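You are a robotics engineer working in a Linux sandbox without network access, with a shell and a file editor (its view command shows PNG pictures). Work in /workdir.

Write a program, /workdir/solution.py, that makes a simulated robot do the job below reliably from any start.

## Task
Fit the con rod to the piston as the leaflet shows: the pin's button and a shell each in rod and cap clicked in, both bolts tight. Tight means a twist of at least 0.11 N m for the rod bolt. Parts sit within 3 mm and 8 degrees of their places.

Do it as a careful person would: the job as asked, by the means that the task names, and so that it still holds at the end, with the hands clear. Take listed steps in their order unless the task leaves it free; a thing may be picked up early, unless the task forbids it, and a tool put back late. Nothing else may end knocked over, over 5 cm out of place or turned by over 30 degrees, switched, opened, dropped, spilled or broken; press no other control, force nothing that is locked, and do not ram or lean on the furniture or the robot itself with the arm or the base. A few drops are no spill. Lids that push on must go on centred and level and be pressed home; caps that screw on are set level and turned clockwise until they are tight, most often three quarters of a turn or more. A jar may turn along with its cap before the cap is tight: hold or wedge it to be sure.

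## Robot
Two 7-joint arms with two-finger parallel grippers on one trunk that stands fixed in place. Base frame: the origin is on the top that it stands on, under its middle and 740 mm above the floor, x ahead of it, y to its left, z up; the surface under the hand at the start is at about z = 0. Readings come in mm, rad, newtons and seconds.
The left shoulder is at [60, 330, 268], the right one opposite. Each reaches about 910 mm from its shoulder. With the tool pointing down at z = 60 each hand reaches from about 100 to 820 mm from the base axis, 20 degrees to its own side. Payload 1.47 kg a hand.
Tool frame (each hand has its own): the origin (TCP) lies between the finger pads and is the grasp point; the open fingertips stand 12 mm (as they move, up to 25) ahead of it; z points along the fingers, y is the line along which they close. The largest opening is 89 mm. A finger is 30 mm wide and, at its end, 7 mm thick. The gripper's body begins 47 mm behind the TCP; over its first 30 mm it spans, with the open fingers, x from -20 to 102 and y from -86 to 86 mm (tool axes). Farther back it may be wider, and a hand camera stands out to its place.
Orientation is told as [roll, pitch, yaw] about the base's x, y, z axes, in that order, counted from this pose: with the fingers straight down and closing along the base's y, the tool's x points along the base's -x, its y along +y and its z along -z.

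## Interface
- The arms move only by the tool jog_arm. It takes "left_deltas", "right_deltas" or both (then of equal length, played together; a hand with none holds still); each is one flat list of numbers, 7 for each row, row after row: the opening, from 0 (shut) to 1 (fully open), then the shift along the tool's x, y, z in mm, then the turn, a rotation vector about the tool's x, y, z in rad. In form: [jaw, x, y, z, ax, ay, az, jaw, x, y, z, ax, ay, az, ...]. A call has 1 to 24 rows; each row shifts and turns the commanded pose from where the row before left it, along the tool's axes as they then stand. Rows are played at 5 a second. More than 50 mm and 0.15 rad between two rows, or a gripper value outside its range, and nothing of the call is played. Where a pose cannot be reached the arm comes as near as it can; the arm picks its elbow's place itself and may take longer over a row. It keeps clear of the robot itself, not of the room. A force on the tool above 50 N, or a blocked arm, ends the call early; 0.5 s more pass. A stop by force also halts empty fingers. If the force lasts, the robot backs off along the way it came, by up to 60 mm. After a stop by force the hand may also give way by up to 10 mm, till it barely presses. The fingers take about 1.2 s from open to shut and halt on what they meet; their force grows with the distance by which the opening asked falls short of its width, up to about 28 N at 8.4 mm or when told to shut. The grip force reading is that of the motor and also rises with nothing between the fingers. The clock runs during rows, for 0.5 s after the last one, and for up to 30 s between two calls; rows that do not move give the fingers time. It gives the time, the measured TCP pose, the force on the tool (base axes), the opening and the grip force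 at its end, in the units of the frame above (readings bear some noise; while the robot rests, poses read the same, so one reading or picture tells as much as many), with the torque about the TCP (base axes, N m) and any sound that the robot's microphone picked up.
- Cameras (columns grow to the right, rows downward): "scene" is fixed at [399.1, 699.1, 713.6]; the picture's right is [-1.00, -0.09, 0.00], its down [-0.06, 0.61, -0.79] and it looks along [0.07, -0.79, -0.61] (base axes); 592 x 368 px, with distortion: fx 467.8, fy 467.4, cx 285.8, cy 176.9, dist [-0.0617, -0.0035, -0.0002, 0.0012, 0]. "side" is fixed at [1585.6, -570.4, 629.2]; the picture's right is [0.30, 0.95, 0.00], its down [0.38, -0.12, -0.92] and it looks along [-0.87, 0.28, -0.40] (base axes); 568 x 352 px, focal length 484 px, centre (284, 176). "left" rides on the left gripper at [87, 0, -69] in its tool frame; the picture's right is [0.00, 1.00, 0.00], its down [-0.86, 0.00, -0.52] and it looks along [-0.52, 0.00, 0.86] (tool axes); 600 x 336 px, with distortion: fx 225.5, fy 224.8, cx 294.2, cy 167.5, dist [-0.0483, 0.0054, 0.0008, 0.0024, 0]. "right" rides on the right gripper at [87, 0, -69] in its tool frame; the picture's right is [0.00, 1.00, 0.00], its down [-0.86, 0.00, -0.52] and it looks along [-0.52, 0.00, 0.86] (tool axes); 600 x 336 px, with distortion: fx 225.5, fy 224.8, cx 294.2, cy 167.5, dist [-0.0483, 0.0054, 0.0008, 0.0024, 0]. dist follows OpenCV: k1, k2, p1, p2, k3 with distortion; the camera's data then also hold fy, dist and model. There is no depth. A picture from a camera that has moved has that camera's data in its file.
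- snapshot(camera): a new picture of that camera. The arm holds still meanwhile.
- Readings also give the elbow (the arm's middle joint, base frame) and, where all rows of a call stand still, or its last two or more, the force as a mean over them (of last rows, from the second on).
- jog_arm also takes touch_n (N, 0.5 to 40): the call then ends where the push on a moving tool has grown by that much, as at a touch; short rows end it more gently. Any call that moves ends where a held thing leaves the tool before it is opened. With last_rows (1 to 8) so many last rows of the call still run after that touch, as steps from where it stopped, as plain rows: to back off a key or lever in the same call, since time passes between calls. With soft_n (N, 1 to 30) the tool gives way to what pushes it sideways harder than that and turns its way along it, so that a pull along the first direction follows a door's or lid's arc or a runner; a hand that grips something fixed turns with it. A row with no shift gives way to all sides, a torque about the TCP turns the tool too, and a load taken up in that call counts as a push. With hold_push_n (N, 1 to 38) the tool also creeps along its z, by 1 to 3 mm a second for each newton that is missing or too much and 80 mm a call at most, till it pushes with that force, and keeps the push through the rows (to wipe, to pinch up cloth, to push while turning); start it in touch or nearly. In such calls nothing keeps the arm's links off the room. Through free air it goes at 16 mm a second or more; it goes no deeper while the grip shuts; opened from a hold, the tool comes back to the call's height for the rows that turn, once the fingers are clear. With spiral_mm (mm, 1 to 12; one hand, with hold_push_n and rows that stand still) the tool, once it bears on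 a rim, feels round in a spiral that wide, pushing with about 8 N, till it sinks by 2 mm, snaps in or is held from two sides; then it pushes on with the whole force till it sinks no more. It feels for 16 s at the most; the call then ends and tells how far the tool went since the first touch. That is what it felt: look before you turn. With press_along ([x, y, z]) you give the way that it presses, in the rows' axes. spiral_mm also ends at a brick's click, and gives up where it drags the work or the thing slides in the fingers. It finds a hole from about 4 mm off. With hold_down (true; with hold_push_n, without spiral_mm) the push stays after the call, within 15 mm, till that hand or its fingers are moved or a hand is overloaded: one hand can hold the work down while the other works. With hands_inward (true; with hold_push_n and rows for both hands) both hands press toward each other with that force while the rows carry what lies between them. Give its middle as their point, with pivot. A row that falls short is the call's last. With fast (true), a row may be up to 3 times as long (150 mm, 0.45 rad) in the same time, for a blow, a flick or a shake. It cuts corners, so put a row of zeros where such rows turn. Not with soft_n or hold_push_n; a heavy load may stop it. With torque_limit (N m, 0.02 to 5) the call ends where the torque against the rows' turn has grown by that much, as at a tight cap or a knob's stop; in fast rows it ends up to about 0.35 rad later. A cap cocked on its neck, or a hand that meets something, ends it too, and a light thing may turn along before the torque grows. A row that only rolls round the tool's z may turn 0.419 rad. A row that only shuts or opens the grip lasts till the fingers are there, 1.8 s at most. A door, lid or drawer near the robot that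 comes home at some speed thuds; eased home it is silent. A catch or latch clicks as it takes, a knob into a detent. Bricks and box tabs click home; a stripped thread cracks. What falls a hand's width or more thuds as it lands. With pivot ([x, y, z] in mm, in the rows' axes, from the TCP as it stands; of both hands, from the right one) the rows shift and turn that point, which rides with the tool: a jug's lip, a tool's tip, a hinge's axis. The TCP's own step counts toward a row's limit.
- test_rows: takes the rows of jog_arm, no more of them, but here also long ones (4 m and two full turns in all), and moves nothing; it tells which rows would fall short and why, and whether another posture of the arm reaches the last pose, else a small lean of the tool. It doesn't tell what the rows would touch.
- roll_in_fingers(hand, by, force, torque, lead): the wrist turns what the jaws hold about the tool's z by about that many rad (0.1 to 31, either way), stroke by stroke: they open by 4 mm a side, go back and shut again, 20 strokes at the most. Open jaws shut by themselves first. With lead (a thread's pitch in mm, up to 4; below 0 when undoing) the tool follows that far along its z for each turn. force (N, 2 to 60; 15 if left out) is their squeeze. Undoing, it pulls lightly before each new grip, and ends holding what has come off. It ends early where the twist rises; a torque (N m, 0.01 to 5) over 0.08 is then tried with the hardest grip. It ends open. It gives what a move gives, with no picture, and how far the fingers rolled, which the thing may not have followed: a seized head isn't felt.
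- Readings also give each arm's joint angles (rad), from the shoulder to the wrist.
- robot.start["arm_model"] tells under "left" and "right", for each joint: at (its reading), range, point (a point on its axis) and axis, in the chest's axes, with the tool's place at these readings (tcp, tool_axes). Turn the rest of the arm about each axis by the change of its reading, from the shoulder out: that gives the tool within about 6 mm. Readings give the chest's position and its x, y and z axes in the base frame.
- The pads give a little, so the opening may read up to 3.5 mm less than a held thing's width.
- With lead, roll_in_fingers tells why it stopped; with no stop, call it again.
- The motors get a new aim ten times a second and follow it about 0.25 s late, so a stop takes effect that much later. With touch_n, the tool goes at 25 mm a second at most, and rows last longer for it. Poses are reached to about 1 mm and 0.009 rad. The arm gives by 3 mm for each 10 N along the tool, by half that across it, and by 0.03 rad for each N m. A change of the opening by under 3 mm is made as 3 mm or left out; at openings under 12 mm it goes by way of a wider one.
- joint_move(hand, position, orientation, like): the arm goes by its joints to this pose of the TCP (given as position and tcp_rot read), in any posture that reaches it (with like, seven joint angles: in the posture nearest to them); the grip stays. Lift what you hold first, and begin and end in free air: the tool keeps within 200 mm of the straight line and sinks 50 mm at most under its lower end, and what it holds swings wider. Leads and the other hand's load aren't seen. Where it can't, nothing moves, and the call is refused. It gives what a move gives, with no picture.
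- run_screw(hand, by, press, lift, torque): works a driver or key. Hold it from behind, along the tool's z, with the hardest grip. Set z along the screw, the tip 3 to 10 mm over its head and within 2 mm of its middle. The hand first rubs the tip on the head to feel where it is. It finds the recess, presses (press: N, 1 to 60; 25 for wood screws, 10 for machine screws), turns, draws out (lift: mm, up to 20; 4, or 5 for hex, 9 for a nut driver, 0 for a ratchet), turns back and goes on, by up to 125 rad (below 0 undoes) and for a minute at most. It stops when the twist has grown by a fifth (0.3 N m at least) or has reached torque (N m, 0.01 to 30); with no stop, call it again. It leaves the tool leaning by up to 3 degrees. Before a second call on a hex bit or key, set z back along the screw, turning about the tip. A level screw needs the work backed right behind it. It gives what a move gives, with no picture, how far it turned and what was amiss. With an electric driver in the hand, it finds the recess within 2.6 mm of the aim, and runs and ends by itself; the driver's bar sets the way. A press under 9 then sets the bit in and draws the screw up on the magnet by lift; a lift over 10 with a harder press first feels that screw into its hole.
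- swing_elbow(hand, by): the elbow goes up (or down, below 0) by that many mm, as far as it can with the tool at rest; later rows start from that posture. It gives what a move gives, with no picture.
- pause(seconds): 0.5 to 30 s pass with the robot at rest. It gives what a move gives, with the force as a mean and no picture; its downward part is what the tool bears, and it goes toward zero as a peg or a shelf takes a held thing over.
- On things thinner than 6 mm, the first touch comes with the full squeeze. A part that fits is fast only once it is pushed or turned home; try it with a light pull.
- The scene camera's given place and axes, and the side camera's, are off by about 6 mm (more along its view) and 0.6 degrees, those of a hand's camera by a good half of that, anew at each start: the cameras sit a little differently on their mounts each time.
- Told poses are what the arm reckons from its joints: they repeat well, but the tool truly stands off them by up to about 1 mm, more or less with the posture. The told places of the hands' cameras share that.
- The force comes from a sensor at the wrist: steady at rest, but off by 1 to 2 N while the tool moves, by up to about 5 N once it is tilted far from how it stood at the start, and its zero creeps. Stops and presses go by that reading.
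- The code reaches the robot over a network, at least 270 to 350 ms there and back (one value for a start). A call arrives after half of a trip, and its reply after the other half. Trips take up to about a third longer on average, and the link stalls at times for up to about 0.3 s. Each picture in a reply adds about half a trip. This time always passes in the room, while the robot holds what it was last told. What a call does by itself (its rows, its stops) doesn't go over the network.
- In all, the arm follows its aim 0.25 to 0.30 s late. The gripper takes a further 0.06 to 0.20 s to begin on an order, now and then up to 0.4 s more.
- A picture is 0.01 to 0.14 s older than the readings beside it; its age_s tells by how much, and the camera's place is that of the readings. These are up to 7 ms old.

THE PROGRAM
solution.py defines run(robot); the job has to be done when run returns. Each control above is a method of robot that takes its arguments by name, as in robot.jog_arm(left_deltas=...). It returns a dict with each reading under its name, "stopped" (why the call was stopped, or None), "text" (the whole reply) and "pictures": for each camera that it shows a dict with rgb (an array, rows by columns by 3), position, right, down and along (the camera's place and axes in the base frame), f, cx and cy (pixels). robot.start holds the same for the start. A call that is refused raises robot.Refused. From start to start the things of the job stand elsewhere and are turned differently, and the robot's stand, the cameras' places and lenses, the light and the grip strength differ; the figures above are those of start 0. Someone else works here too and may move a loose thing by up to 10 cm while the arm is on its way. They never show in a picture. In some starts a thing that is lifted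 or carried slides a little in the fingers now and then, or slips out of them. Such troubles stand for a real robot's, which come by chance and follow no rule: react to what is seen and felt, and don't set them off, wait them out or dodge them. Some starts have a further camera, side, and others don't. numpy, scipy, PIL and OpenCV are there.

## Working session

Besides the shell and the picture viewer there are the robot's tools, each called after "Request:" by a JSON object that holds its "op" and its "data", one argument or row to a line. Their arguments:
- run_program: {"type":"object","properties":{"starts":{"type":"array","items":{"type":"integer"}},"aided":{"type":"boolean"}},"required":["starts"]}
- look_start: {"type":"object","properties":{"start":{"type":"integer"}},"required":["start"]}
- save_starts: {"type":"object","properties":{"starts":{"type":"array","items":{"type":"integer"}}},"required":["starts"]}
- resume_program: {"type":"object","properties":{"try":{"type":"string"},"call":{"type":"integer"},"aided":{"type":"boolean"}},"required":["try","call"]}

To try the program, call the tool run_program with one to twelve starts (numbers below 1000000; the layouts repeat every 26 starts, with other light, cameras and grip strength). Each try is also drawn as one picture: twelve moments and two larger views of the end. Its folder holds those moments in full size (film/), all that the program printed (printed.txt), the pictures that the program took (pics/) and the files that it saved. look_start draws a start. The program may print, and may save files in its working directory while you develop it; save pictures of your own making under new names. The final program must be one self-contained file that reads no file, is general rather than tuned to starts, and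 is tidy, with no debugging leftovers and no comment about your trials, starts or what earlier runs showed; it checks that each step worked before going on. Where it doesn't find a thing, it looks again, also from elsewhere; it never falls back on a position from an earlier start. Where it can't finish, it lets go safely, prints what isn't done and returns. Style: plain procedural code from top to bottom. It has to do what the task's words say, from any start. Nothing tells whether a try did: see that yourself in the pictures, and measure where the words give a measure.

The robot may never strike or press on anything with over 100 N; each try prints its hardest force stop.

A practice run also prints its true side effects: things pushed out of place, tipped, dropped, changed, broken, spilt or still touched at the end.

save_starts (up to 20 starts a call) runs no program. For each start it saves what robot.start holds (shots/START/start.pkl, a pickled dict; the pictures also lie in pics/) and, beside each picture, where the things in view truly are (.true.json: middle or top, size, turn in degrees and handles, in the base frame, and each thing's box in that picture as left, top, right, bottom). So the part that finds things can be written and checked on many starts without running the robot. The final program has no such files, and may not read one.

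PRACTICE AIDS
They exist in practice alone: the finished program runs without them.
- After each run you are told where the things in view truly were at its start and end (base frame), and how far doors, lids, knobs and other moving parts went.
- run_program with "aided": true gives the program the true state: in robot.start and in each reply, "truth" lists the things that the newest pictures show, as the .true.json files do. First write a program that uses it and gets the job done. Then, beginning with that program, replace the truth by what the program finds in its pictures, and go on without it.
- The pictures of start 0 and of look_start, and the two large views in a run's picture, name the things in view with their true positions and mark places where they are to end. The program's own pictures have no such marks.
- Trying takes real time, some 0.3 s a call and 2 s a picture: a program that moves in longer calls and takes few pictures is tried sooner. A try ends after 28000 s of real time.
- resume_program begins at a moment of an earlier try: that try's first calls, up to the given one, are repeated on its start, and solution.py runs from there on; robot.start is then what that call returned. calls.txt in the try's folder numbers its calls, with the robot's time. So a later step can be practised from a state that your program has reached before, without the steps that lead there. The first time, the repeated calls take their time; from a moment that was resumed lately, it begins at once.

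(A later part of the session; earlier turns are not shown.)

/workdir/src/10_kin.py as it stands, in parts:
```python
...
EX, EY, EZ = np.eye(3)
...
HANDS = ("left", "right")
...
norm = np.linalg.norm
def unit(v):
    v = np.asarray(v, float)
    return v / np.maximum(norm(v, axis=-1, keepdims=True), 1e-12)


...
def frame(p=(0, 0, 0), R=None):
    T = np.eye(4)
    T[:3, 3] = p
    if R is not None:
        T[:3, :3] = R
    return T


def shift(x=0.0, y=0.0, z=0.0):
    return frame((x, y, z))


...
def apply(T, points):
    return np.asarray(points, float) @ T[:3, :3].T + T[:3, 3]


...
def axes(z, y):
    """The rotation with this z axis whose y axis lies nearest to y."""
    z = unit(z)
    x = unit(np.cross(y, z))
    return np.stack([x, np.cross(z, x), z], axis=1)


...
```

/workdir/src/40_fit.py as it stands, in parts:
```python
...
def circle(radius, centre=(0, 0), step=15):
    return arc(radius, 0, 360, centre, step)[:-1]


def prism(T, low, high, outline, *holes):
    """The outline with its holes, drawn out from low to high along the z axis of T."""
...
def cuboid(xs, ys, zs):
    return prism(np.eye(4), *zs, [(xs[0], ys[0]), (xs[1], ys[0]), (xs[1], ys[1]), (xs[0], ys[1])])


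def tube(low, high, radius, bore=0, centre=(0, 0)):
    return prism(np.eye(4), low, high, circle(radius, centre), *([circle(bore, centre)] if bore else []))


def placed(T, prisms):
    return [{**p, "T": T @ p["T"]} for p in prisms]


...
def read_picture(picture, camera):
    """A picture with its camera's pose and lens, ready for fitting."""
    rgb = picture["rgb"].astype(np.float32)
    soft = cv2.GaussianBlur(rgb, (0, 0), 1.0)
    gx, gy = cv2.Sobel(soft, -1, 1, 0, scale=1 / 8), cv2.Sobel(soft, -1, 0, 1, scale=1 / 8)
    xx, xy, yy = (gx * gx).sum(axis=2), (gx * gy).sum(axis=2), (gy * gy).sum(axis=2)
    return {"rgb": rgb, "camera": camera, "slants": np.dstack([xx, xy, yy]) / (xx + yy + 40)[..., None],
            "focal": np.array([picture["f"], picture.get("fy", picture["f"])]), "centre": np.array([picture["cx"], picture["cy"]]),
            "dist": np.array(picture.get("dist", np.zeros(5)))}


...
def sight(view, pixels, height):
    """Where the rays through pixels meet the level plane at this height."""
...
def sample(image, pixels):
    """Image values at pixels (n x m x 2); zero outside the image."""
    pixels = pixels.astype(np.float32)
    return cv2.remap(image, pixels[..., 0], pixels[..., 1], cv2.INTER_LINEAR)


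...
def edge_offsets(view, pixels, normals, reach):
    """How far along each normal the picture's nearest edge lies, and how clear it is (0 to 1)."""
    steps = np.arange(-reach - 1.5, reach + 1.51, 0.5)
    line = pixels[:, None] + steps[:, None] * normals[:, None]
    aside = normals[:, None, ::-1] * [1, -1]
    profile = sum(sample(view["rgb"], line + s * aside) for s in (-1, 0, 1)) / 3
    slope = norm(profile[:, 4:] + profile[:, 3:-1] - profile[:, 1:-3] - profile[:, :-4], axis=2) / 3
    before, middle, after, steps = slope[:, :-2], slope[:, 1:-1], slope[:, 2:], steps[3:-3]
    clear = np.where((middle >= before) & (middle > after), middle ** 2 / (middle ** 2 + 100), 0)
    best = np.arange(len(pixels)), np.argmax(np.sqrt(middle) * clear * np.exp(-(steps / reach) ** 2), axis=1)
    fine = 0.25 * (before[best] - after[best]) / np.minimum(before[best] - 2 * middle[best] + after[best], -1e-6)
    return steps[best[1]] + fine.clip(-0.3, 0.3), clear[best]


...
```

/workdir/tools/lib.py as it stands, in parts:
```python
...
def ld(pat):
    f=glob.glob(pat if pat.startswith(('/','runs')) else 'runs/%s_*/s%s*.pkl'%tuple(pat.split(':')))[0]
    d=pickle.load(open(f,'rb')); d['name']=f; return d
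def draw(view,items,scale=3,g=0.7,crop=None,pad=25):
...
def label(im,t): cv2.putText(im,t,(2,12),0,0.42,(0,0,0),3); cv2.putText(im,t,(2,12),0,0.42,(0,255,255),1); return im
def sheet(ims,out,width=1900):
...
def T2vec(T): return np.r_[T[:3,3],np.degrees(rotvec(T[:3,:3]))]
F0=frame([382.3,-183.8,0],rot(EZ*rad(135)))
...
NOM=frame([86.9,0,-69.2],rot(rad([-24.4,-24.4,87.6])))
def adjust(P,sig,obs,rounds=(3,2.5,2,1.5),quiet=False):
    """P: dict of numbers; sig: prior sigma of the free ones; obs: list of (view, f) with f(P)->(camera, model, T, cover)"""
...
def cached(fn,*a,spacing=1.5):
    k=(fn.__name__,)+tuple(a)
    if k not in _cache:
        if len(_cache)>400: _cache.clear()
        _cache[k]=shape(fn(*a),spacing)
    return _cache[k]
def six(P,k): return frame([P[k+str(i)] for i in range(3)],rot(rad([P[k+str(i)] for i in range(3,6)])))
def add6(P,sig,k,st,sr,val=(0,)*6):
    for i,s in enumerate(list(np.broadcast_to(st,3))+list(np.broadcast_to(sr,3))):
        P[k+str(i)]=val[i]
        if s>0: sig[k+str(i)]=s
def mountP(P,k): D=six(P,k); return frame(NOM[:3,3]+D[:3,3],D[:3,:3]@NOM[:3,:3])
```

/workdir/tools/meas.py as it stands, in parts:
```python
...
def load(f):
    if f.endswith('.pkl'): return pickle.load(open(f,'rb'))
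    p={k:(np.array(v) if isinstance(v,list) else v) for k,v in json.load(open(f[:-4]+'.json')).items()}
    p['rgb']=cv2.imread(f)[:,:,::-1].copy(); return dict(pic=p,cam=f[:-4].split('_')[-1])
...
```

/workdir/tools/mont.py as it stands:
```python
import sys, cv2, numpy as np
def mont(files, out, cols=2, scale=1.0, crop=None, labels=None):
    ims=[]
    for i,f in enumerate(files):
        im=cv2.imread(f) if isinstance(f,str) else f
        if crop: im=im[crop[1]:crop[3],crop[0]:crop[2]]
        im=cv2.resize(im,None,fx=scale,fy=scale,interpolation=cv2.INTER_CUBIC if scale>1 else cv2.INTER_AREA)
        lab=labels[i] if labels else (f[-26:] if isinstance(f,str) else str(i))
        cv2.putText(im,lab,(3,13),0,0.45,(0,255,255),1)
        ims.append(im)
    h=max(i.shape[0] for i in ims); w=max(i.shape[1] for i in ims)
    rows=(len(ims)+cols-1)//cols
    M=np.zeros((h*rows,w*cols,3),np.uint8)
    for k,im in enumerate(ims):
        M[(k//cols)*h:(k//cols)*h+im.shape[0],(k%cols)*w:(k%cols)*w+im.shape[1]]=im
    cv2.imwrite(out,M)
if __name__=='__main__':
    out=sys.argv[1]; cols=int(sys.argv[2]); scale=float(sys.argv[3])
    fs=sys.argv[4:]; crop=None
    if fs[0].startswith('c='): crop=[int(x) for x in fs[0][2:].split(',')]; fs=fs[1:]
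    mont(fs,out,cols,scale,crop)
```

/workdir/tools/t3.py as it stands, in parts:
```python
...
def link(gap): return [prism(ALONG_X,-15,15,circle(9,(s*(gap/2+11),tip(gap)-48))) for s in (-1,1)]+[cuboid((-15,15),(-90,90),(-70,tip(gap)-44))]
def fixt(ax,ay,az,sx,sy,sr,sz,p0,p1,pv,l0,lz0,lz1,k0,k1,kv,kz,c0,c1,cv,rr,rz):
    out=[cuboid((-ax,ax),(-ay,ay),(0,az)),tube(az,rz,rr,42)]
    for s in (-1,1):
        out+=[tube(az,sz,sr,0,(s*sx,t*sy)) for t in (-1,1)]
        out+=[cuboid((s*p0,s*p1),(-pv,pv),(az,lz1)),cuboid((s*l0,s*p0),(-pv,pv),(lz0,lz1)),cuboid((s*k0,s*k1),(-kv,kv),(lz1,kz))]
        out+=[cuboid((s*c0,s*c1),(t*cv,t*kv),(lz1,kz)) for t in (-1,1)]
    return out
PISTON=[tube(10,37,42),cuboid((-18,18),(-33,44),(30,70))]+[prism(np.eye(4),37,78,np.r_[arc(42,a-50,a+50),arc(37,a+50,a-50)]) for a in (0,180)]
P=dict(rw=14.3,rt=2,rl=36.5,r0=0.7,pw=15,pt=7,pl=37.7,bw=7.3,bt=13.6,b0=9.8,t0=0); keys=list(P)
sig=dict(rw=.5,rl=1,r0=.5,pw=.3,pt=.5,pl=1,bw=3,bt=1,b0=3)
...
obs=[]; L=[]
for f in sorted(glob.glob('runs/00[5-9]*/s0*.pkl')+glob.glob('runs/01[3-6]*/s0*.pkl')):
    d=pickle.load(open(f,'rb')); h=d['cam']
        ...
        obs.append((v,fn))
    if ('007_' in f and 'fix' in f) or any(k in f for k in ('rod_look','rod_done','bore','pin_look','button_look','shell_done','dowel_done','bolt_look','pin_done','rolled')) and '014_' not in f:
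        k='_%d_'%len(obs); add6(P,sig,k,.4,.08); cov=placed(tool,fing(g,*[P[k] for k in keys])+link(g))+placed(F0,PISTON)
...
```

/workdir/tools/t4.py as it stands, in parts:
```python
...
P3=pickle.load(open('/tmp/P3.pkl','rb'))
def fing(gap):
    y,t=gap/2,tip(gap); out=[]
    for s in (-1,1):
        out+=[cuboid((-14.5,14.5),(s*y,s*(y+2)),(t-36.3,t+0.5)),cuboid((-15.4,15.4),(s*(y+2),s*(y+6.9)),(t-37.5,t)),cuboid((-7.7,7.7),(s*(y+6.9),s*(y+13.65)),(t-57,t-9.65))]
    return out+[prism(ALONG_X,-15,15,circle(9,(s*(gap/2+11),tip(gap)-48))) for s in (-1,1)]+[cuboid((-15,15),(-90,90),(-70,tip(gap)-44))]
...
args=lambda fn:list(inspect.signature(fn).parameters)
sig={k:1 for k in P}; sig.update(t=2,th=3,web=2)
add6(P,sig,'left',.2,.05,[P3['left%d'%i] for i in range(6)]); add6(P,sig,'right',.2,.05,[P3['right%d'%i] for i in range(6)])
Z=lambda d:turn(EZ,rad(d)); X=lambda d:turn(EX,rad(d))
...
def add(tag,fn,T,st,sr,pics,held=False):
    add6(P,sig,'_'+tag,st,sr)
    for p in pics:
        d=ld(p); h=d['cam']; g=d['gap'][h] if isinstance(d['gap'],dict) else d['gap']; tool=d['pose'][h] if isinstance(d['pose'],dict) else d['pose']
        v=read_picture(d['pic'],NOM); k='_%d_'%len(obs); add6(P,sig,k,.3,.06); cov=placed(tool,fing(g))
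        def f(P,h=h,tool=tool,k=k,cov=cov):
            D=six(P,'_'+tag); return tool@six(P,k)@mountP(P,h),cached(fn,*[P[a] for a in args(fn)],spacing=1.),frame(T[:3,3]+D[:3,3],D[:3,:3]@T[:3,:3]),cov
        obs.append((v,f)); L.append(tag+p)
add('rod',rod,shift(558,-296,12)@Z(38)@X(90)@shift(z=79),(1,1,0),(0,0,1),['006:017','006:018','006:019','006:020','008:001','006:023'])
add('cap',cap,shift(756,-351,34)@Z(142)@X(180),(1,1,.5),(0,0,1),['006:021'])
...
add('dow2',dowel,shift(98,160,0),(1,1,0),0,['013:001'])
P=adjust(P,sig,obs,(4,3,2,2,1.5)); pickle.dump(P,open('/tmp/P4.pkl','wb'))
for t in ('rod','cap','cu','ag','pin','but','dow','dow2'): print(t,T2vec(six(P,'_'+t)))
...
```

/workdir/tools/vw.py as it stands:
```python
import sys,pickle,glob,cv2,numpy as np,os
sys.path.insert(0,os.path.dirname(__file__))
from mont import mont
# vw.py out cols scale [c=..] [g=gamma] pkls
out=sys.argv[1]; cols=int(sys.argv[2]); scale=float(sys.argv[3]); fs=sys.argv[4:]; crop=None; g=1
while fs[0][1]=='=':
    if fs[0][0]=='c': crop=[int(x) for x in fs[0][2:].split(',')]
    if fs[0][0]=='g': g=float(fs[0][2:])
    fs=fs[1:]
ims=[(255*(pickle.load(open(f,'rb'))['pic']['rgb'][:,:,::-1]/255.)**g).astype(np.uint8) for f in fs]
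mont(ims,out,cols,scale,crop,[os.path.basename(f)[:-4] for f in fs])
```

View /workdir/v/a.png

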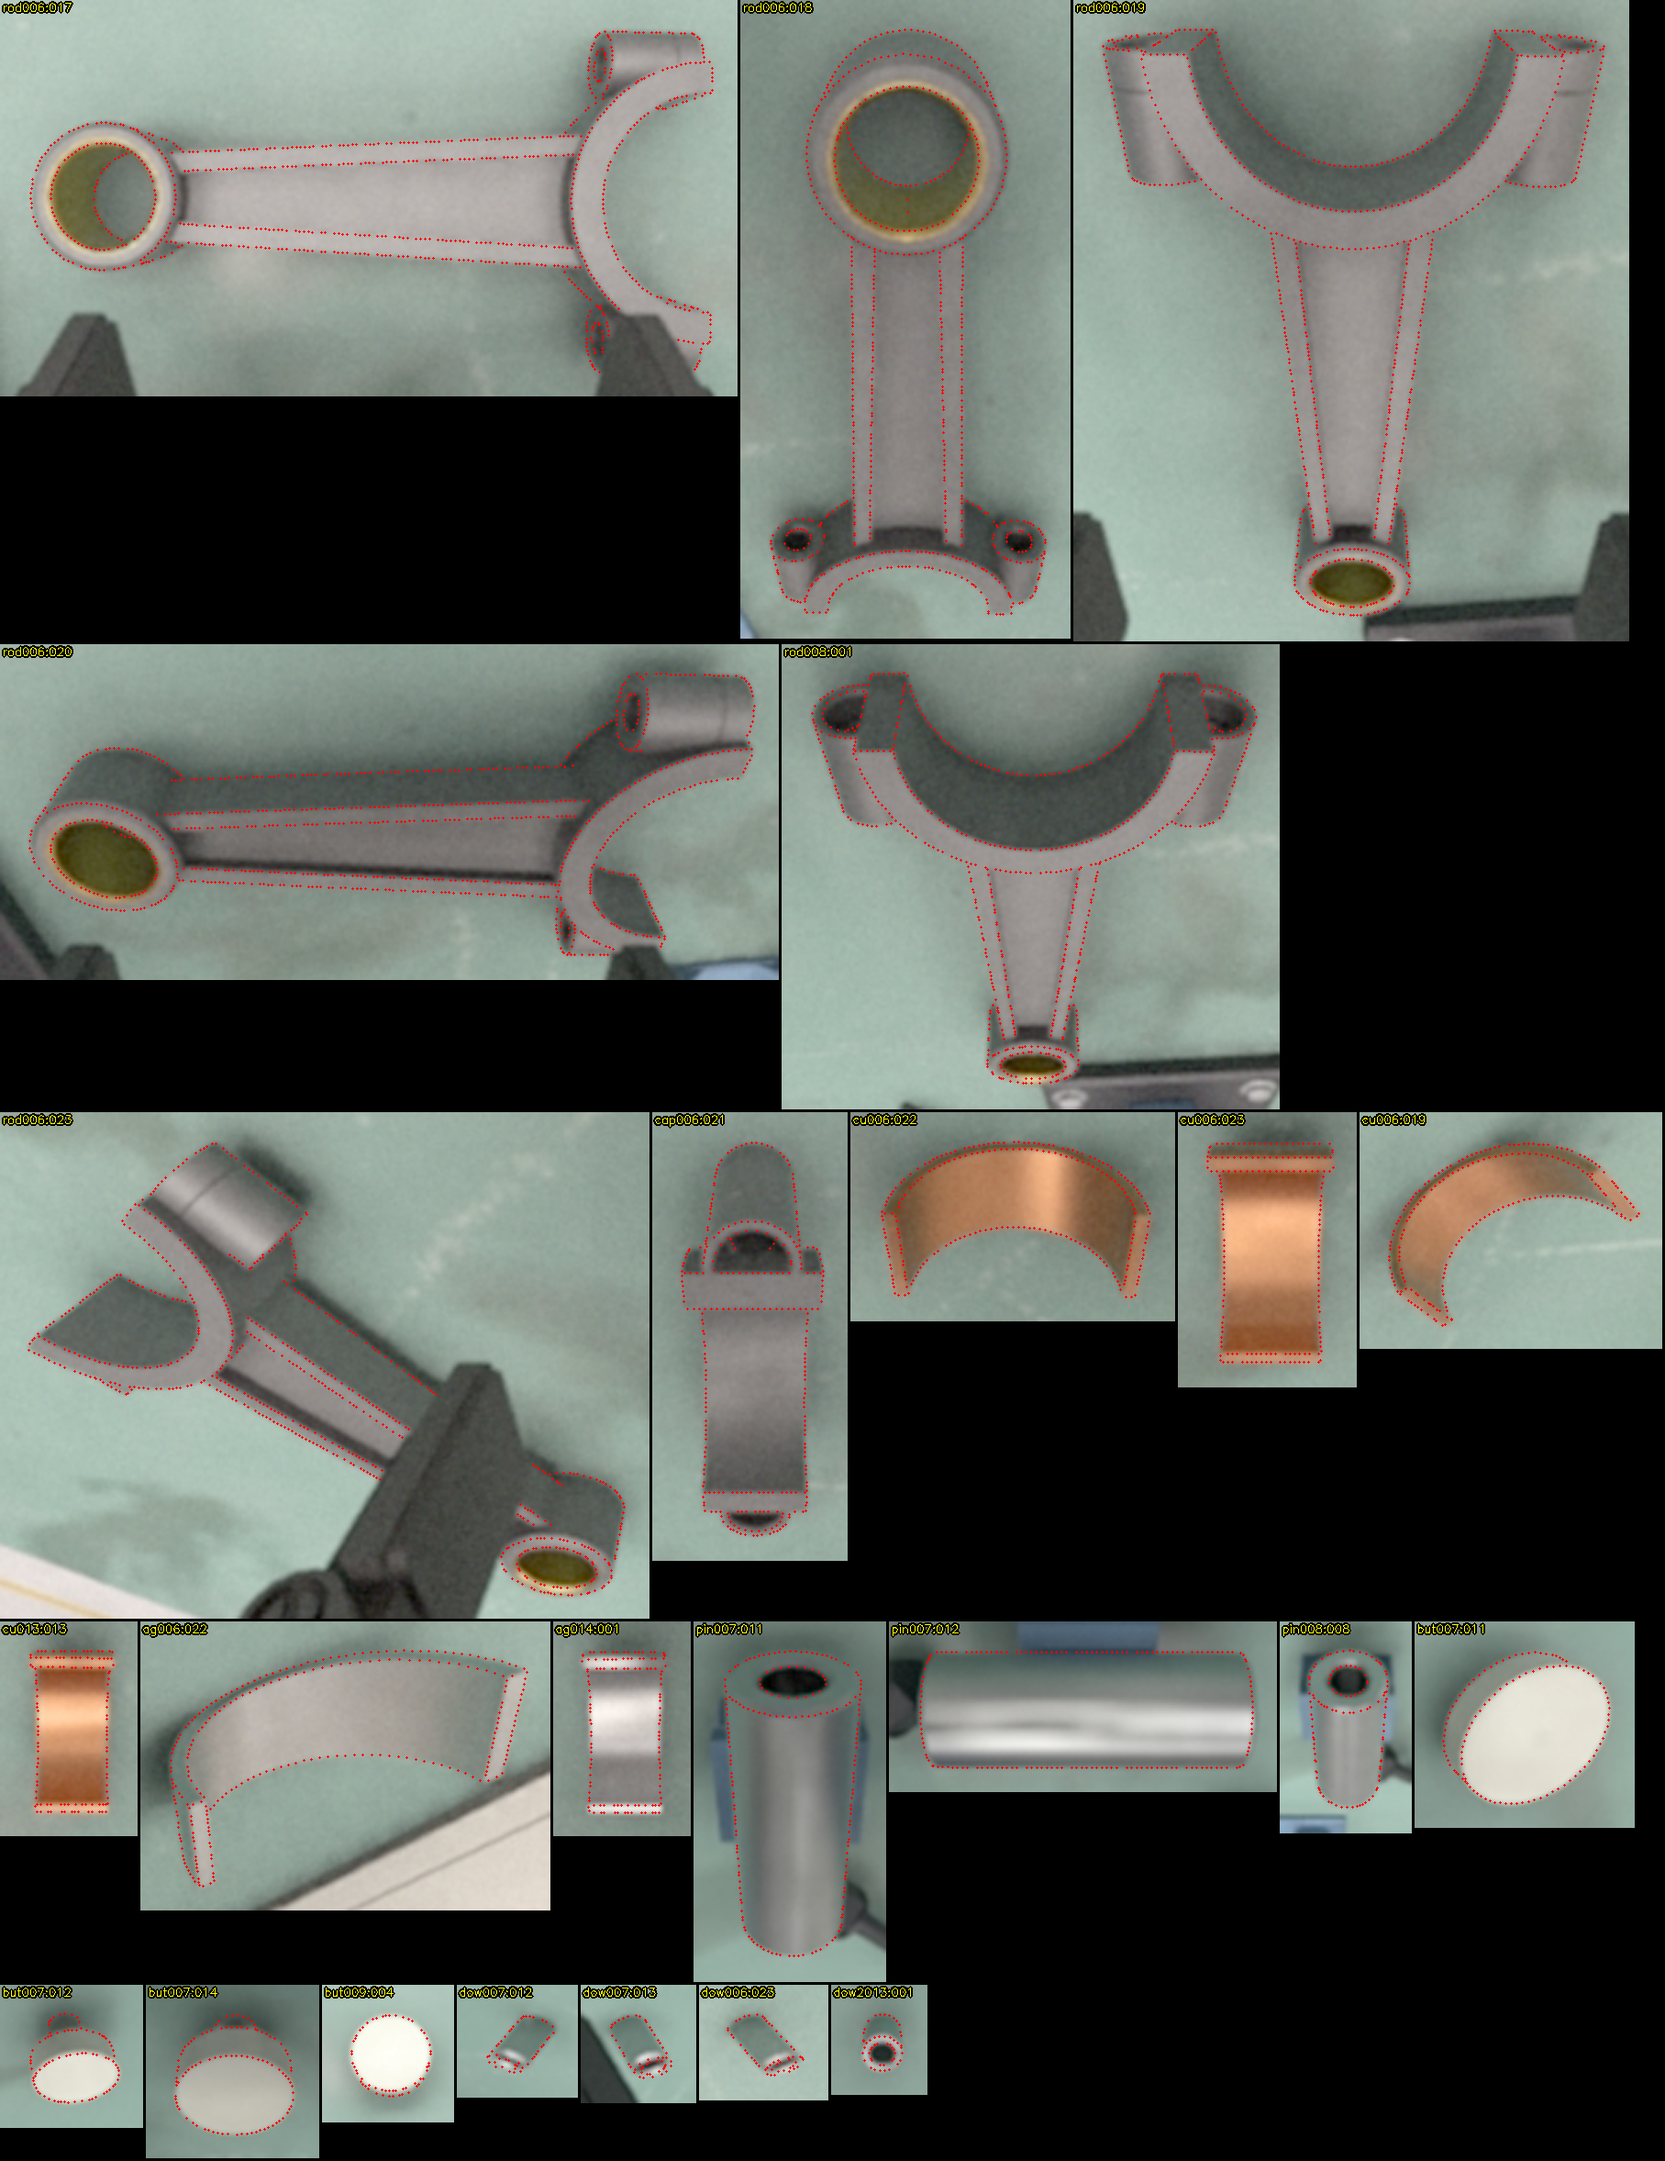

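```bash
cd /workdir && cat > /tmp/t5.py <<'EOF'
src=open('/workdir/tools/t4.py').read()
import sys
g=float(sys.argv[1])
src=src.replace("v=read_picture(d['pic'],NOM);","v=read_picture(d['pic'],NOM); v['rgb']=(128*(v['rgb']/128)**%f/%f).astype(np.float32);"%(g,g))
src=src.replace("'left',.2,.05","'left',2,.15").replace("'right',.2,.05","'right',2,.15").replace("sig.update(t=2","sig.update(L=.02,pl=.3,bx=.05,ho=.1,t=2")
src=src[:src.index('ims=[]')]
exec(src)
EOF
python3 /tmp/t5.py 1 & python3 /tmp/t5.py 2.2 > /tmp/o2; wait; cat /tmp/o2; cat start0/pics/000_left.json; cat shots/1/pics/000_left.json;  cat shots/1/pics/000_scene.json
```

```text
ro=32.52±0.10  ri=25.34±0.09  w=11.86±0.09  bx=34.00±0.05  br=8.10±0.10  bl=21.89±0.18  L=140.00±0.02  so=16.84±0.13  si=12.26±0.13  sw=11.42±0.21  a=15.53±0.14  b=10.40±0.15  f=4.39±0.13  t=6.91±0.14  web=3.02±1.98  cl=33.77±0.68  cb=6.42±0.20  ch=3.98±0.56  ho=25.08±0.06  hi=22.45±0.07  hw=11.02±0.06  pr=11.94±0.08  pb=5.83±0.16  pl=31.46±0.14  tr=12.06±0.06  th=11.89±0.20  ts=4.70±0.33  dr=5.80±0.11  db=3.72±0.21  hr=8.00±1.00  hl=14.00±1.00  kr=3.80±1.00  kl=48.00±1.00  left0=-0.69±0.33  left1=0.62±0.33  left2=1.89±0.40  left3=0.17±0.08  left4=0.11±0.11  left5=-0.16±0.11  right0=0.36±0.22  right1=1.35±0.26  right2=-2.66±0.23  right3=0.02±0.07  right4=-0.09±0.08  right5=-0.14±0.08 rms 0.26
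rod [-0.54 -0.2   0.    0.    0.   -0.26]
cap [ 0.03 -0.13 -0.05  0.    0.   -0.07]
cu [ 0.3  -0.27 -0.07  0.21 -0.25 -0.41]
ag [ 0.6   0.57  0.08 -0.14 -0.1   0.4 ]
pin [-0.3  -1.09  0.03  0.    0.    0.16]
but [-0.22  0.21  0.    0.    0.    0.  ]
dow [ 0.34 -0.42  0.    0.    0.    0.  ]
dow2 [-0.02  0.12  0.    0.    0.    0.  ]
ro=32.51±0.11  ri=25.49±0.10  w=12.03±0.11  bx=34.00±0.05  br=8.24±0.11  bl=21.98±0.21  L=140.00±0.02  so=17.48±0.13  si=12.60±0.12  sw=11.04±0.21  a=15.45±0.15  b=10.36±0.16  f=4.24±0.14  t=7.07±0.18  web=3.00±1.99  cl=33.99±0.74  cb=6.76±0.25  ch=4.30±0.88  ho=25.12±0.06  hi=22.53±0.07  hw=11.01±0.06  pr=11.93±0.10  pb=6.34±0.22  pl=31.33±0.15  tr=11.93±0.06  th=11.86±0.25  ts=5.57±0.77  dr=5.96±0.10  db=4.01±0.21  hr=8.00±1.00  hl=14.00±1.00  kr=3.80±1.00  kl=48.00±1.00  left0=-0.65±0.34  left1=0.60±0.33  left2=1.87±0.40  left3=0.15±0.08  left4=0.11±0.11  left5=-0.15±0.11  right0=0.57±0.22  right1=1.39±0.26  right2=-2.80±0.25  right3=0.02±0.07  right4=-0.12±0.09  right5=-0.12±0.08 rms 0.21
rod [-0.38 -0.38  0.    0.    0.   -0.26]
cap [ 0.02 -0.15 -0.03  0.    0.   -0.07]
cu [ 0.41 -0.32  0.04  0.06  0.03 -0.37]
ag [ 0.63  0.43  0.09  0.06 -0.11  0.28]
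pin [-0.23 -0.98  0.07  0.    0.    0.04]
but [-0.2   0.22  0.    0.    0.    0.  ]
dow [ 0.33 -0.35  0.    0.    0.    0.  ]
dow2 [0.01 0.18 0.   0.   0.   0.  ]
{"position": [441.3, 2.4, 371.8], "right": [0.0011, 1.0, -0.0005], "down": [0.8553, -0.0007, 0.5182], "along": [0.5182, -0.0011, -0.8553], "f": 225.5, "cx": 294.2, "cy": 167.5, "fy": 224.8, "dist": [-0.0483, 0.0054, 0.0008, 0.0024, 0], "model": "radial", "age_s": 0.023}{"position": [375.8, -1.6, 420.7], "right": [-0.0012, 1.0, 0.0004], "down": [0.8549, 0.0008, 0.5188], "along": [0.5188, 0.0009, -0.8549], "f": 225.5, "cx": 294.2, "cy": 167.5, "fy": 224.8, "dist": [-0.0483, 0.0054, 0.0008, 0.0024, 0], "model": "radial", "age_s": 0.123}{"position": [1445.6, -403.7, 1053.0], "right": [0.0616, 0.9981, 0.0], "down": [0.6999, -0.0432, -0.7129], "along": [-0.7116, 0.0439, -0.7013], "f": 487.7, "cx": 285.8, "cy": 176.9, "fy": 487.3, "dist": [-0.0617, -0.0035, -0.0002, 0.0012, 0], "model": "radial", "age_s": 0.103}
```

```bash
cd /workdir && python3 - <<'EOF'
s=open('src/40_fit.py').read()
s=s.replace('''return {"rgb": rgb, "camera": camera, "slants"''','''return {"rgb": rgb, "light": (rgb / 255) ** 2.2, "camera": camera, "slants"''')
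s=s.replace('''    profile = sum(sample(view["rgb"], line + s * aside) for s in (-1, 0, 1)) / 3
    slope = norm(profile[:, 4:] + profile[:, 3:-1] - profile[:, 1:-3] - profile[:, :-4], axis=2) / 3
''','''    profile = sum(sample(view["light"], line + s * aside) for s in (-1, 0, 1)) / 3
    profile = profile * 116 / (profile.mean(axis=(1, 2), keepdims=True) + 0.004) ** 0.545
    slope = norm(profile[:, 4:] + profile[:, 3:-1] - profile[:, 1:-3] - profile[:, :-4], axis=2) / 3
''')
open('src/40_fit.py','w').write(s)
EOF
cat > tools/t5.py <<'EOF'
src=open('/workdir/tools/t4.py').read()
exec(src[:src.index('P=adjust')])
sig.update(L=.02,pl=.5,bx=.05,ho=.1,w=.1,hw=.1,tr=.1)
add6(P,sig,'left',3,.3,(-1,.5,3,0,0,0)); add6(P,sig,'right',3,.3,(0,1.4,-1.5,0,0,0)); add6(P,sig,'F',(1,1,0),(0,0,.3))
s3=open('/workdir/tools/t3.py').read()
fing0=fing
exec(s3[s3.index('def fing'):s3.index('P=dict(rw')].replace('def fing(','def fing2(').replace('def fixt(ax,ay,az,sx,sy,sr,sz','def fixt(ax,ay,az,sx,sy,sr,sz'))
keys=['f_'+k for k in args(fing2)]; qk=['x_'+k for k in args(fixt)]
for k in keys+qk: P[k]=P3[k[2:]]
sig.update({k:1 for k in qk}); sig.update(f_rw=.5,f_rl=1,f_r0=.5,f_pw=.5,f_pt=.5,f_pl=1,f_bw=1,f_bt=1,f_b0=1)
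n0=len(obs)
for f in sorted(glob.glob('runs/00[5-9]*/s0*.pkl')+glob.glob('runs/01[3-6]*/s0*.pkl')):
    d=pickle.load(open(f,'rb')); h=d['cam']
    if h not in HANDS: continue
    g=d['gap'][h] if isinstance(d['gap'],dict) else d['gap']; v=read_picture(d['pic'],NOM); tool=d['pose'][h] if isinstance(d['pose'],dict) else d['pose']
    if not any(k in f for k in ('held','pre','_in','shown','taken','_at','over','cap_t','home','rolled')) and d['pic']['along'][2]<-0.8:
        def fn(P,h=h,g=g): return mountP(P,h),cached(fing2,g,*[P[k] for k in keys]),np.eye(4),link(g)
        obs.append((v,fn))
    if ('007_' in f and 'fix' in f) or any(k in f for k in ('rod_look','rod_done','bore','pin_look','button_look','shell_done','dowel_done','bolt_look','pin_done','rolled')) and '014_' not in f:
        k='_%d_'%len(obs); add6(P,sig,k,.4,.08); cov=placed(tool,fing0(g))+placed(F0,PISTON)
        def fn(P,h=h,tool=tool,k=k,cov=cov): return tool@six(P,k)@mountP(P,h),cached(fixt,*[P[k] for k in qk],spacing=2.5),F0@six(P,'F'),cov
        obs.append((v,fn))
if len(sys.argv)>1:
    P['fs']=0;sig['fs']=2
    def wrap(v,fn):
        f0=v['focal'].copy()
        def g(P): v['focal']=f0*(1+P['fs']/100); return fn(P)
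        return v,g
    obs=[wrap(*o) for o in obs]
P=adjust(P,sig,obs,(3,2,2,1.5,1.5)); pickle.dump(P,open('/tmp/P5%d.pkl'%len(sys.argv),'wb'))
EOF
(time python3 tools/t5.py) & python3 tools/t5.py f > /tmp/o2; wait; cat /tmp/o2
```

```text
Traceback (most recent call last):
  File "/workdir/tools/t5.py", line 9, in <module>
    for k in keys+qk: P[k]=P3[k[2:]]
                           ~~^^^^^^^
KeyError: 'gap'
Traceback (most recent call last):
  File "/workdir/tools/t5.py", line 9, in <module>
    for k in keys+qk: P[k]=P3[k[2:]]
                           ~~^^^^^^^
KeyError: 'gap'

real	0m1.387s
user	0m1.061s
sys	0m0.271s
```

```bash
cd /workdir && sed -i "s/for k in args(fing2)\]/for k in args(fing2)[1:]]/" tools/t5.py; (time python3 tools/t5.py) & python3 tools/t5.py f > /tmp/o2; wait; cat /tmp/o2
```

```text
ro=32.51±0.10  ri=25.48±0.09  w=12.02±0.06  bx=34.00±0.05  br=8.25±0.09  bl=21.95±0.18  L=140.00±0.02  so=17.53±0.11  si=12.60±0.11  sw=10.97±0.18  a=15.46±0.14  b=10.36±0.14  f=4.25±0.13  t=7.03±0.14  web=2.97±1.89  cl=34.00±0.68  cb=6.76±0.20  ch=4.31±0.70  ho=25.13±0.06  hi=22.53±0.06  hw=11.01±0.05  pr=11.90±0.07  pb=6.32±0.15  pl=31.06±0.13  tr=11.89±0.05  th=11.87±0.20  ts=4.89±0.35  dr=5.95±0.10  db=4.06±0.20  hr=8.00±1.00  hl=14.00±1.00  kr=3.80±1.00  kl=48.00±1.00  left0=-0.86±0.07  left1=0.54±0.07  left2=2.87±0.13  left3=0.14±0.02  left4=0.11±0.03  left5=-0.13±0.04  right0=0.53±0.10  right1=1.49±0.10  right2=-2.81±0.15  right3=-0.01±0.04  right4=-0.09±0.05  right5=-0.09±0.05  F0=0.25±0.10  F1=0.66±0.10  F5=-0.01±0.05  x_ax=95.25±0.12  x_ay=56.32±0.08  x_az=9.58±0.20  x_sx=82.03±0.13  x_sy=43.06±0.12  x_sr=7.88±0.08  x_sz=11.86±0.23  x_p0=56.79±0.12  x_p1=70.69±0.14  x_pv=15.75±0.10  x_l0=29.63±0.13  x_lz0=163.15±0.26  x_lz1=170.54±0.24  x_k0=46.94±0.10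  x_k1=71.99±0.12  x_kv=16.00±0.06  x_kz=184.63±0.15  x_c0=33.95±0.15  x_c1=42.78±0.19  x_cv=12.56±0.12  x_rr=49.93±0.11  x_rz=21.56±0.24  f_rw=14.63±0.06  f_rl=38.11±0.13  f_r0=0.84±0.12  f_pw=16.14±0.08  f_pt=6.91±0.04  f_pl=38.29±0.25  f_bw=7.92±0.15  f_bt=13.98±0.08  f_b0=11.18±0.19 rms 0.24
ro=32.51±0.10  ri=25.49±0.09  w=12.02±0.06  bx=34.00±0.05  br=8.25±0.09  bl=21.96±0.18  L=140.00±0.02  so=17.54±0.11  si=12.61±0.11  sw=10.95±0.18  a=15.46±0.14  b=10.36±0.14  f=4.25±0.13  t=7.03±0.14  web=2.98±1.89  cl=34.00±0.68  cb=6.76±0.20  ch=4.31±0.70  ho=25.13±0.06  hi=22.53±0.06  hw=11.01±0.05  pr=11.90±0.07  pb=6.32±0.15  pl=31.06±0.13  tr=11.89±0.05  th=11.87±0.20  ts=4.85±0.41  dr=5.95±0.10  db=4.05±0.20  hr=8.00±1.00  hl=14.00±1.00  kr=3.80±1.00  kl=48.00±1.00  left0=-0.87±0.11  left1=0.54±0.07  left2=2.89±0.23  left3=0.14±0.02  left4=0.11±0.04  left5=-0.13±0.04  right0=0.52±0.14  right1=1.50±0.10  right2=-2.79±0.25  right3=-0.01±0.04  right4=-0.10±0.05  right5=-0.09±0.05  F0=0.25±0.10  F1=0.66±0.10  F5=-0.01±0.05  x_ax=95.26±0.13  x_ay=56.33±0.09  x_az=9.58±0.20  x_sx=82.03±0.14  x_sy=43.07±0.12  x_sr=7.88±0.08  x_sz=11.86±0.23  x_p0=56.79±0.12  x_p1=70.69±0.15  x_pv=15.75±0.10  x_l0=29.63±0.13  x_lz0=163.15±0.26  x_lz1=170.54±0.24  x_k0=46.94±0.10  x_k1=71.99±0.12  x_kv=16.00±0.06  x_kz=184.63±0.16  x_c0=33.95±0.15  x_c1=42.78±0.19  x_cv=12.56±0.12  x_rr=49.93±0.11  x_rz=21.56±0.24  f_rw=14.63±0.06  f_rl=38.10±0.15  f_r0=0.84±0.12  f_pw=16.15±0.08  f_pt=6.91±0.04  f_pl=38.23±0.26  f_bw=7.92±0.15  f_bt=13.98±0.08  f_b0=11.18±0.20  fs=-0.02±0.17 rms 0.24
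real	0m43.674s
user	0m41.102s
sys	0m1.740s
```

```bash
cd /workdir
python3 tools/vw.py v/a.png 3 2.0 c=150,50,450,300 g=0.55 runs/007_start0/s00[1268]*.pkl runs/008_start0/s00[47]*.pkl runs/008_start0/s010*.pkl runs/009_start0/s00[67]*.pkl runs/007_start0/s015*.pkl runs/015_start0/s00[67]*.pkl
```

```text
(no output)
```

View /workdir/v/a.png

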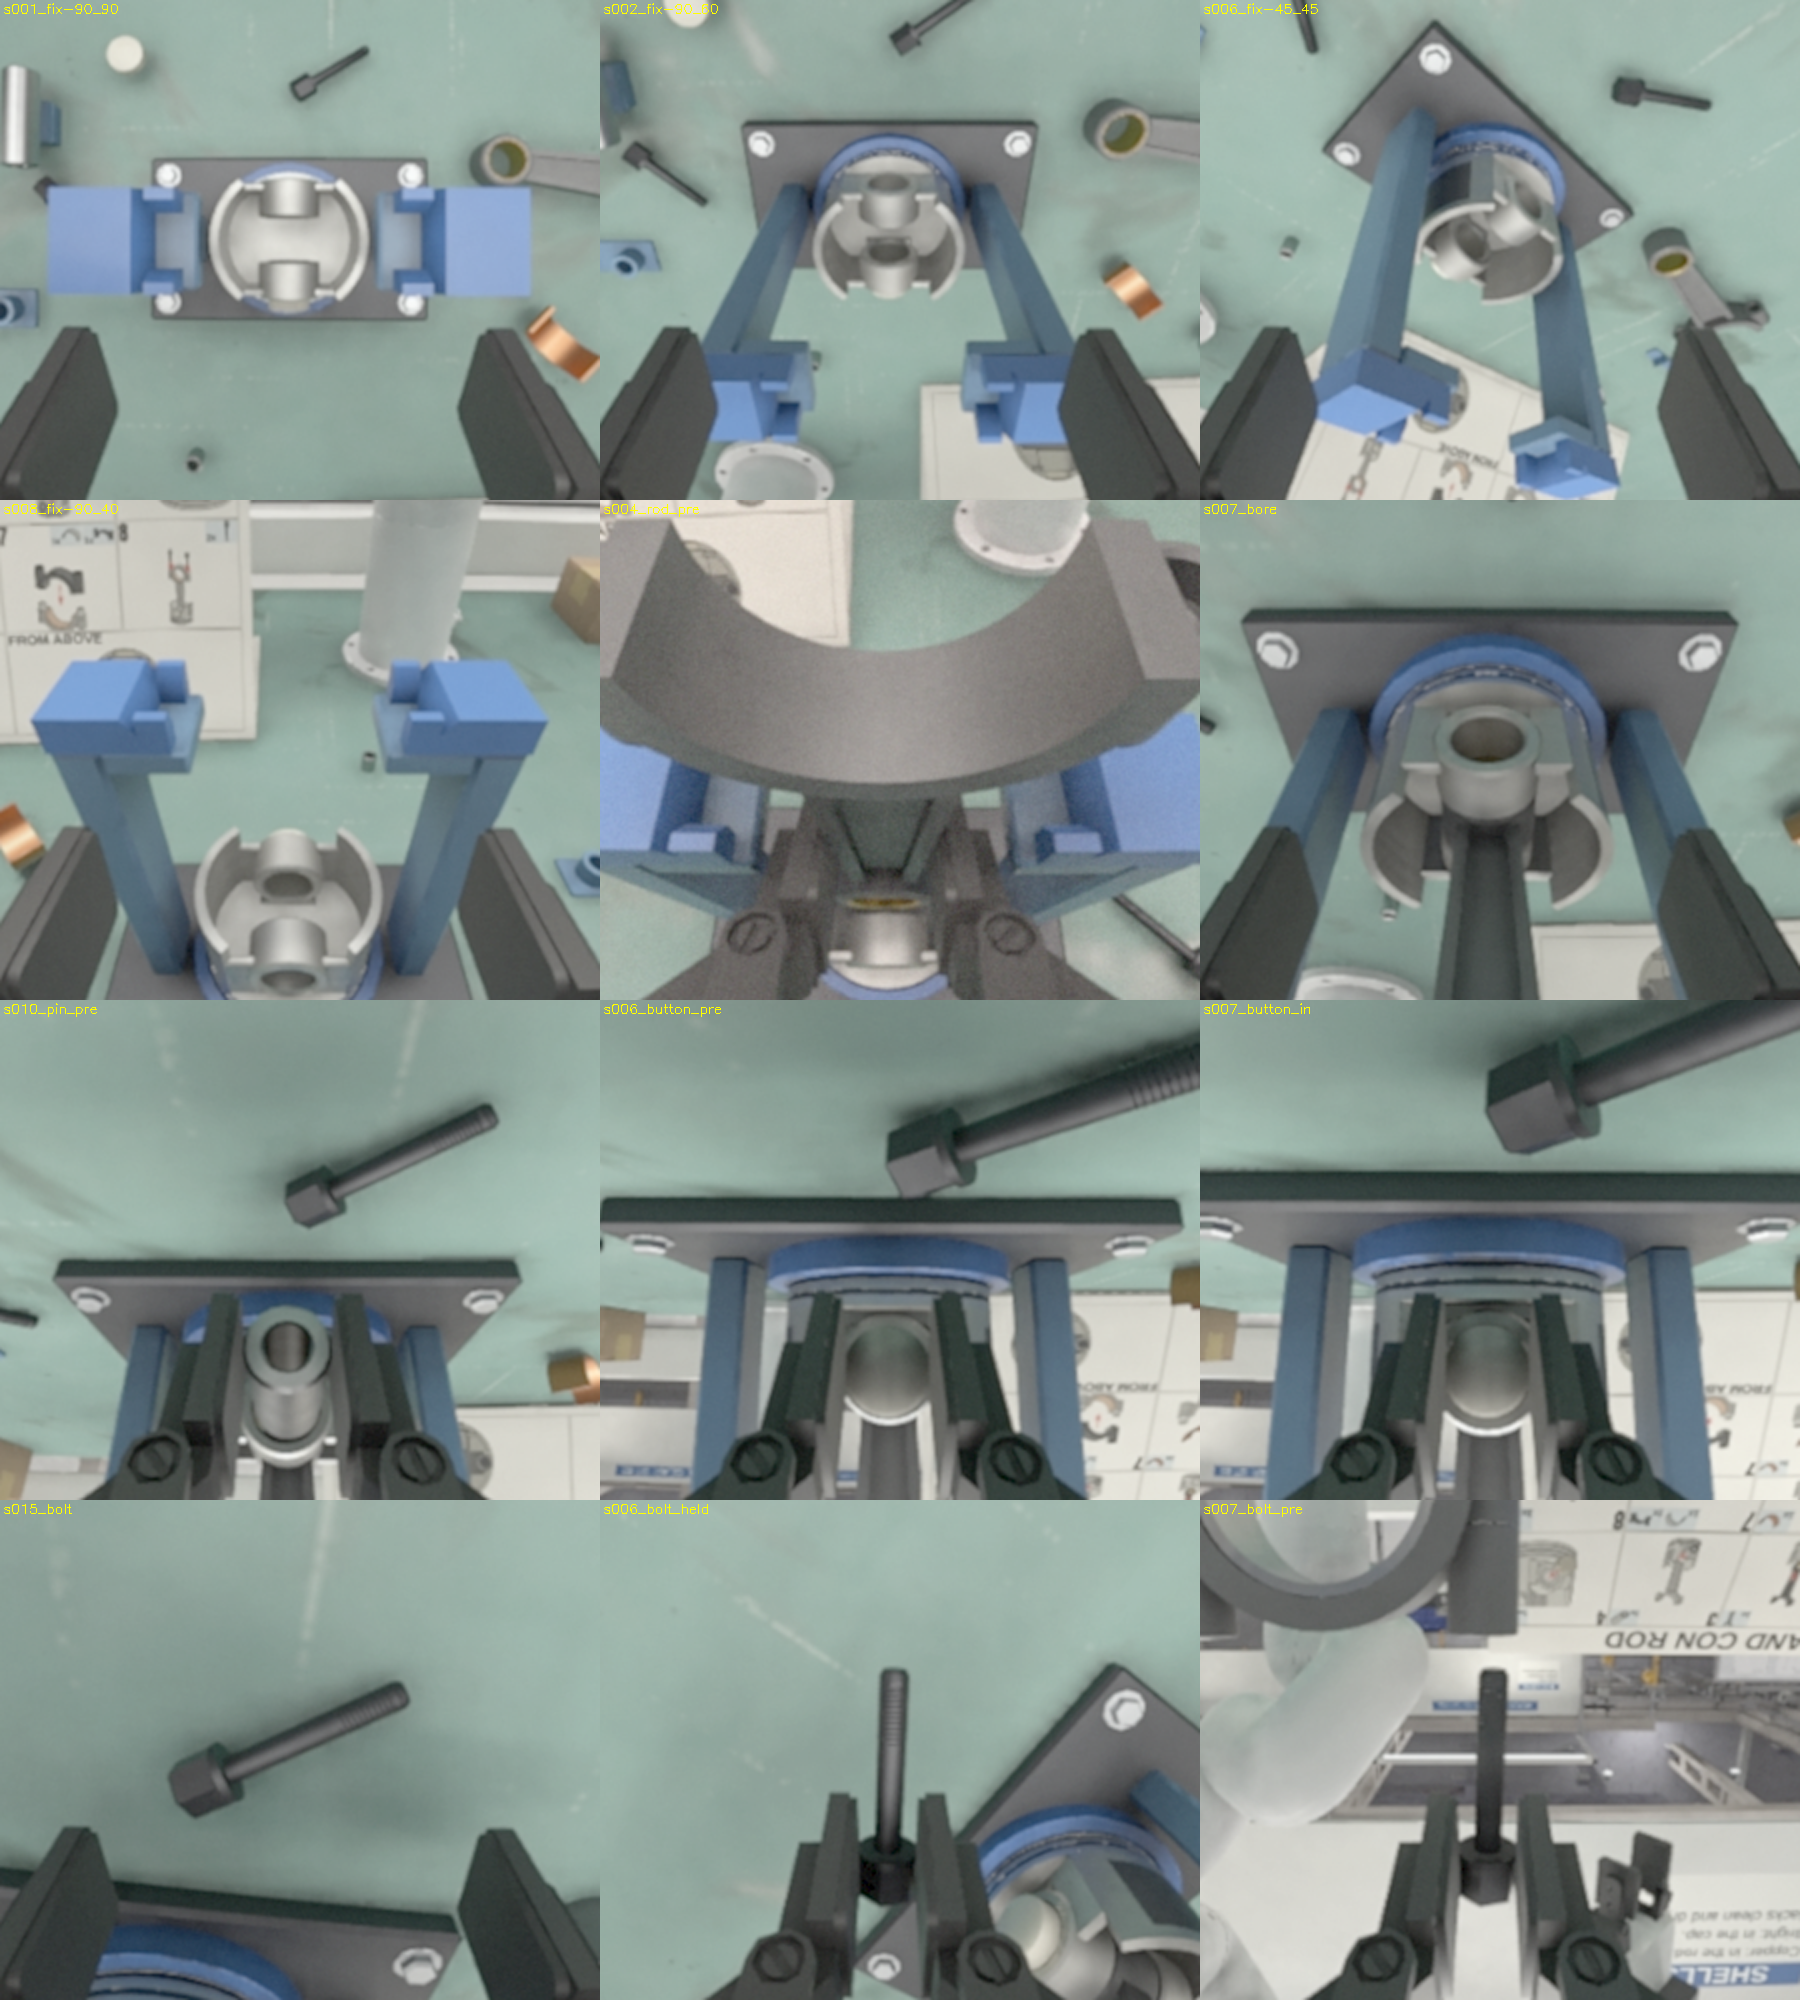

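```bash
cd /workdir && cat > tools/t6.py <<'EOF'
src=open('/workdir/tools/t4.py').read()
exec(src[:src.index("add('rod'")])
P5=pickle.load(open('/tmp/P51.pkl','rb'))
def piston(bz,bo,bi,v0,v1,ko,ki,ka,kz,ez):
    return [tube(12,ez,ko)]+[prism(ALONG_Y,s*v0,s*v1,circle(bo,(0,bz)),circle(bi,(0,bz))) for s in (-1,1)]+[prism(np.eye(4),ez,kz,np.r_[arc(ko,a-ka,a+ka,step=10),arc(ki,a+ka,a-ka,step=10)]) for a in (0,180)]
def bolt(hr,hl,fr,fl,kr,kl): return [prism(np.eye(4),fl,hl,circle(hr,step=60)),tube(0,fl,fr),tube(-kl,0,kr)]
def vblock(vx,vy,vz,vn,vt): return [prism(ALONG_Y,-vy,vy,[(-vx,0),(vx,0),(vx,vz),(vt,vz),(0,vn),(-vt,vz),(-vx,vz)])]
def strip(u0,u1,sv,sh,t0,r0,h0,t1,t2,r1,h1): return [cuboid((u0,u1),(-sv,sv),(0,sh)),tube(sh,h0,r0,6.3,(t0,0)),tube(sh,h1,r1,4.3,(t1,0)),tube(sh,h1,r1,4.3,(t2,0))]
P=dict(bz=54,bo=17.5,bi=12.2,v0=13,v1=33,ko=42,ki=38,ka=50,kz=78,ez=36,hr=8,hl=14,fr=8,fl=2.5,kr=3.8,kl=48,vx=16,vy=14,vz=22,vn=9,vt=13,u0=182,u1=320,sv=14,sh=4,t0=197,r0=10,h0=16,t1=250,t2=300,r1=9,h1=38)
sig={k:1.5 for k in P}; sig['ka']=4
add6(P,sig,'left',.1,.03,[P5['left%d'%i] for i in range(6)]); add6(P,sig,'right',.1,.03,[P5['right%d'%i] for i in range(6)])
F1=F0@shift(.25,.66)
add('pis',piston,F1,(.3,.3,0),(0,0,1),['007:001','007:002','007:003','007:004','007:006','007:007','007:008','007:009'])
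d=ld('007:015'); v=read_picture(d['pic'],d['pose'][d['cam']]@mountP(P5,d['cam']) if isinstance(d['pose'],dict) else d['pose']@mountP(P5,d['cam']))
a,b=sight(v,[[150+170/2,50+(1790-1500)/2],[150+405/2,50+(1693-1500)/2]],6); ax=unit(a-b); print(a,b,norm(a-b))
Tb=frame([485,-121,6.3],axes(ax+0.085*EZ,EZ))@shift(z=17)
add('bolt',bolt,Tb,1,(2,2,2),['007:015','007:016','008:010','009:006','009:007','015:005'])
add('vb',vblock,F1@shift(180,-80),(1,1,0),0,['007:011','007:012','008:008','009:004'])
add('strip',strip,F1@shift(0,50),(0,1,0),0,['007:013','007:011','013:001','007:012'])
P=adjust(P,sig,obs,(5,4,3,2,2,1.5))
for t in ('pis','bolt','vb','strip'): print(t,T2vec(six(P,'_'+t)))
ims=[]
for (v,fn),l in zip(obs,L):
    C,m,T,c=fn(P); v['camera']=C; ims.append(label(draw(v,[(m,T,c)],scale=3,g=.6,pad=10),str(l)))
    if 'bolt007:015' in l: print(T,apply(T,[0,0,-17]))
sheet(ims,'v/a.png')
EOF
python3 tools/t6.py
```

```text
[ 450.59 -114.56    6.  ] [ 515.22 -127.41    6.  ] 65.89180885016384
bz=53.15±0.41  bo=18.05±0.19  bi=12.90±0.32  v0=13.06±0.18  v1=33.51±0.19  ko=41.99±0.09  ki=37.98±0.11  ka=50.02±0.06  kz=77.97±0.31  ez=33.80±0.59  hr=7.91±0.11  hl=13.73±0.14  fr=8.27±0.10  fl=2.07±0.15  kr=3.80±0.04  kl=47.63±0.20  vx=15.83±0.09  vy=13.75±0.16  vz=20.87±0.35  vn=9.23±0.81  vt=12.50±0.14  u0=180.18±0.40  u1=319.65±0.49  sv=13.90±0.11  sh=2.72±0.16  t0=197.89±0.30  r0=9.84±0.13  h0=17.27±0.21  t1=249.83±0.31  t2=301.77±0.41  r1=8.86±0.08  h1=35.37±0.21  left0=-0.85±0.09  left1=0.58±0.08  left2=2.82±0.09  left3=0.13±0.02  left4=0.09±0.02  left5=-0.13±0.03  right0=0.53±0.10  right1=1.49±0.10  right2=-2.81±0.10  right3=-0.01±0.03  right4=-0.09±0.03  right5=-0.09±0.03 rms 0.29
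pis [ 0.09  0.05  0.    0.    0.   -0.06]
bolt [ 0.25 -0.28  0.23  5.13 -0.62 -1.28]
vb [ 0.46 -0.27  0.    0.    0.    0.  ]
strip [0.   0.09 0.   0.   0.   0.  ]
[[  -0.22    0.07   -0.97  468.64]
 [  -0.97   -0.11    0.21 -117.98]
 [  -0.09    0.99    0.09    7.97]
 [   0.      0.      0.      1.  ]] [ 485.19 -121.52    6.41]
```

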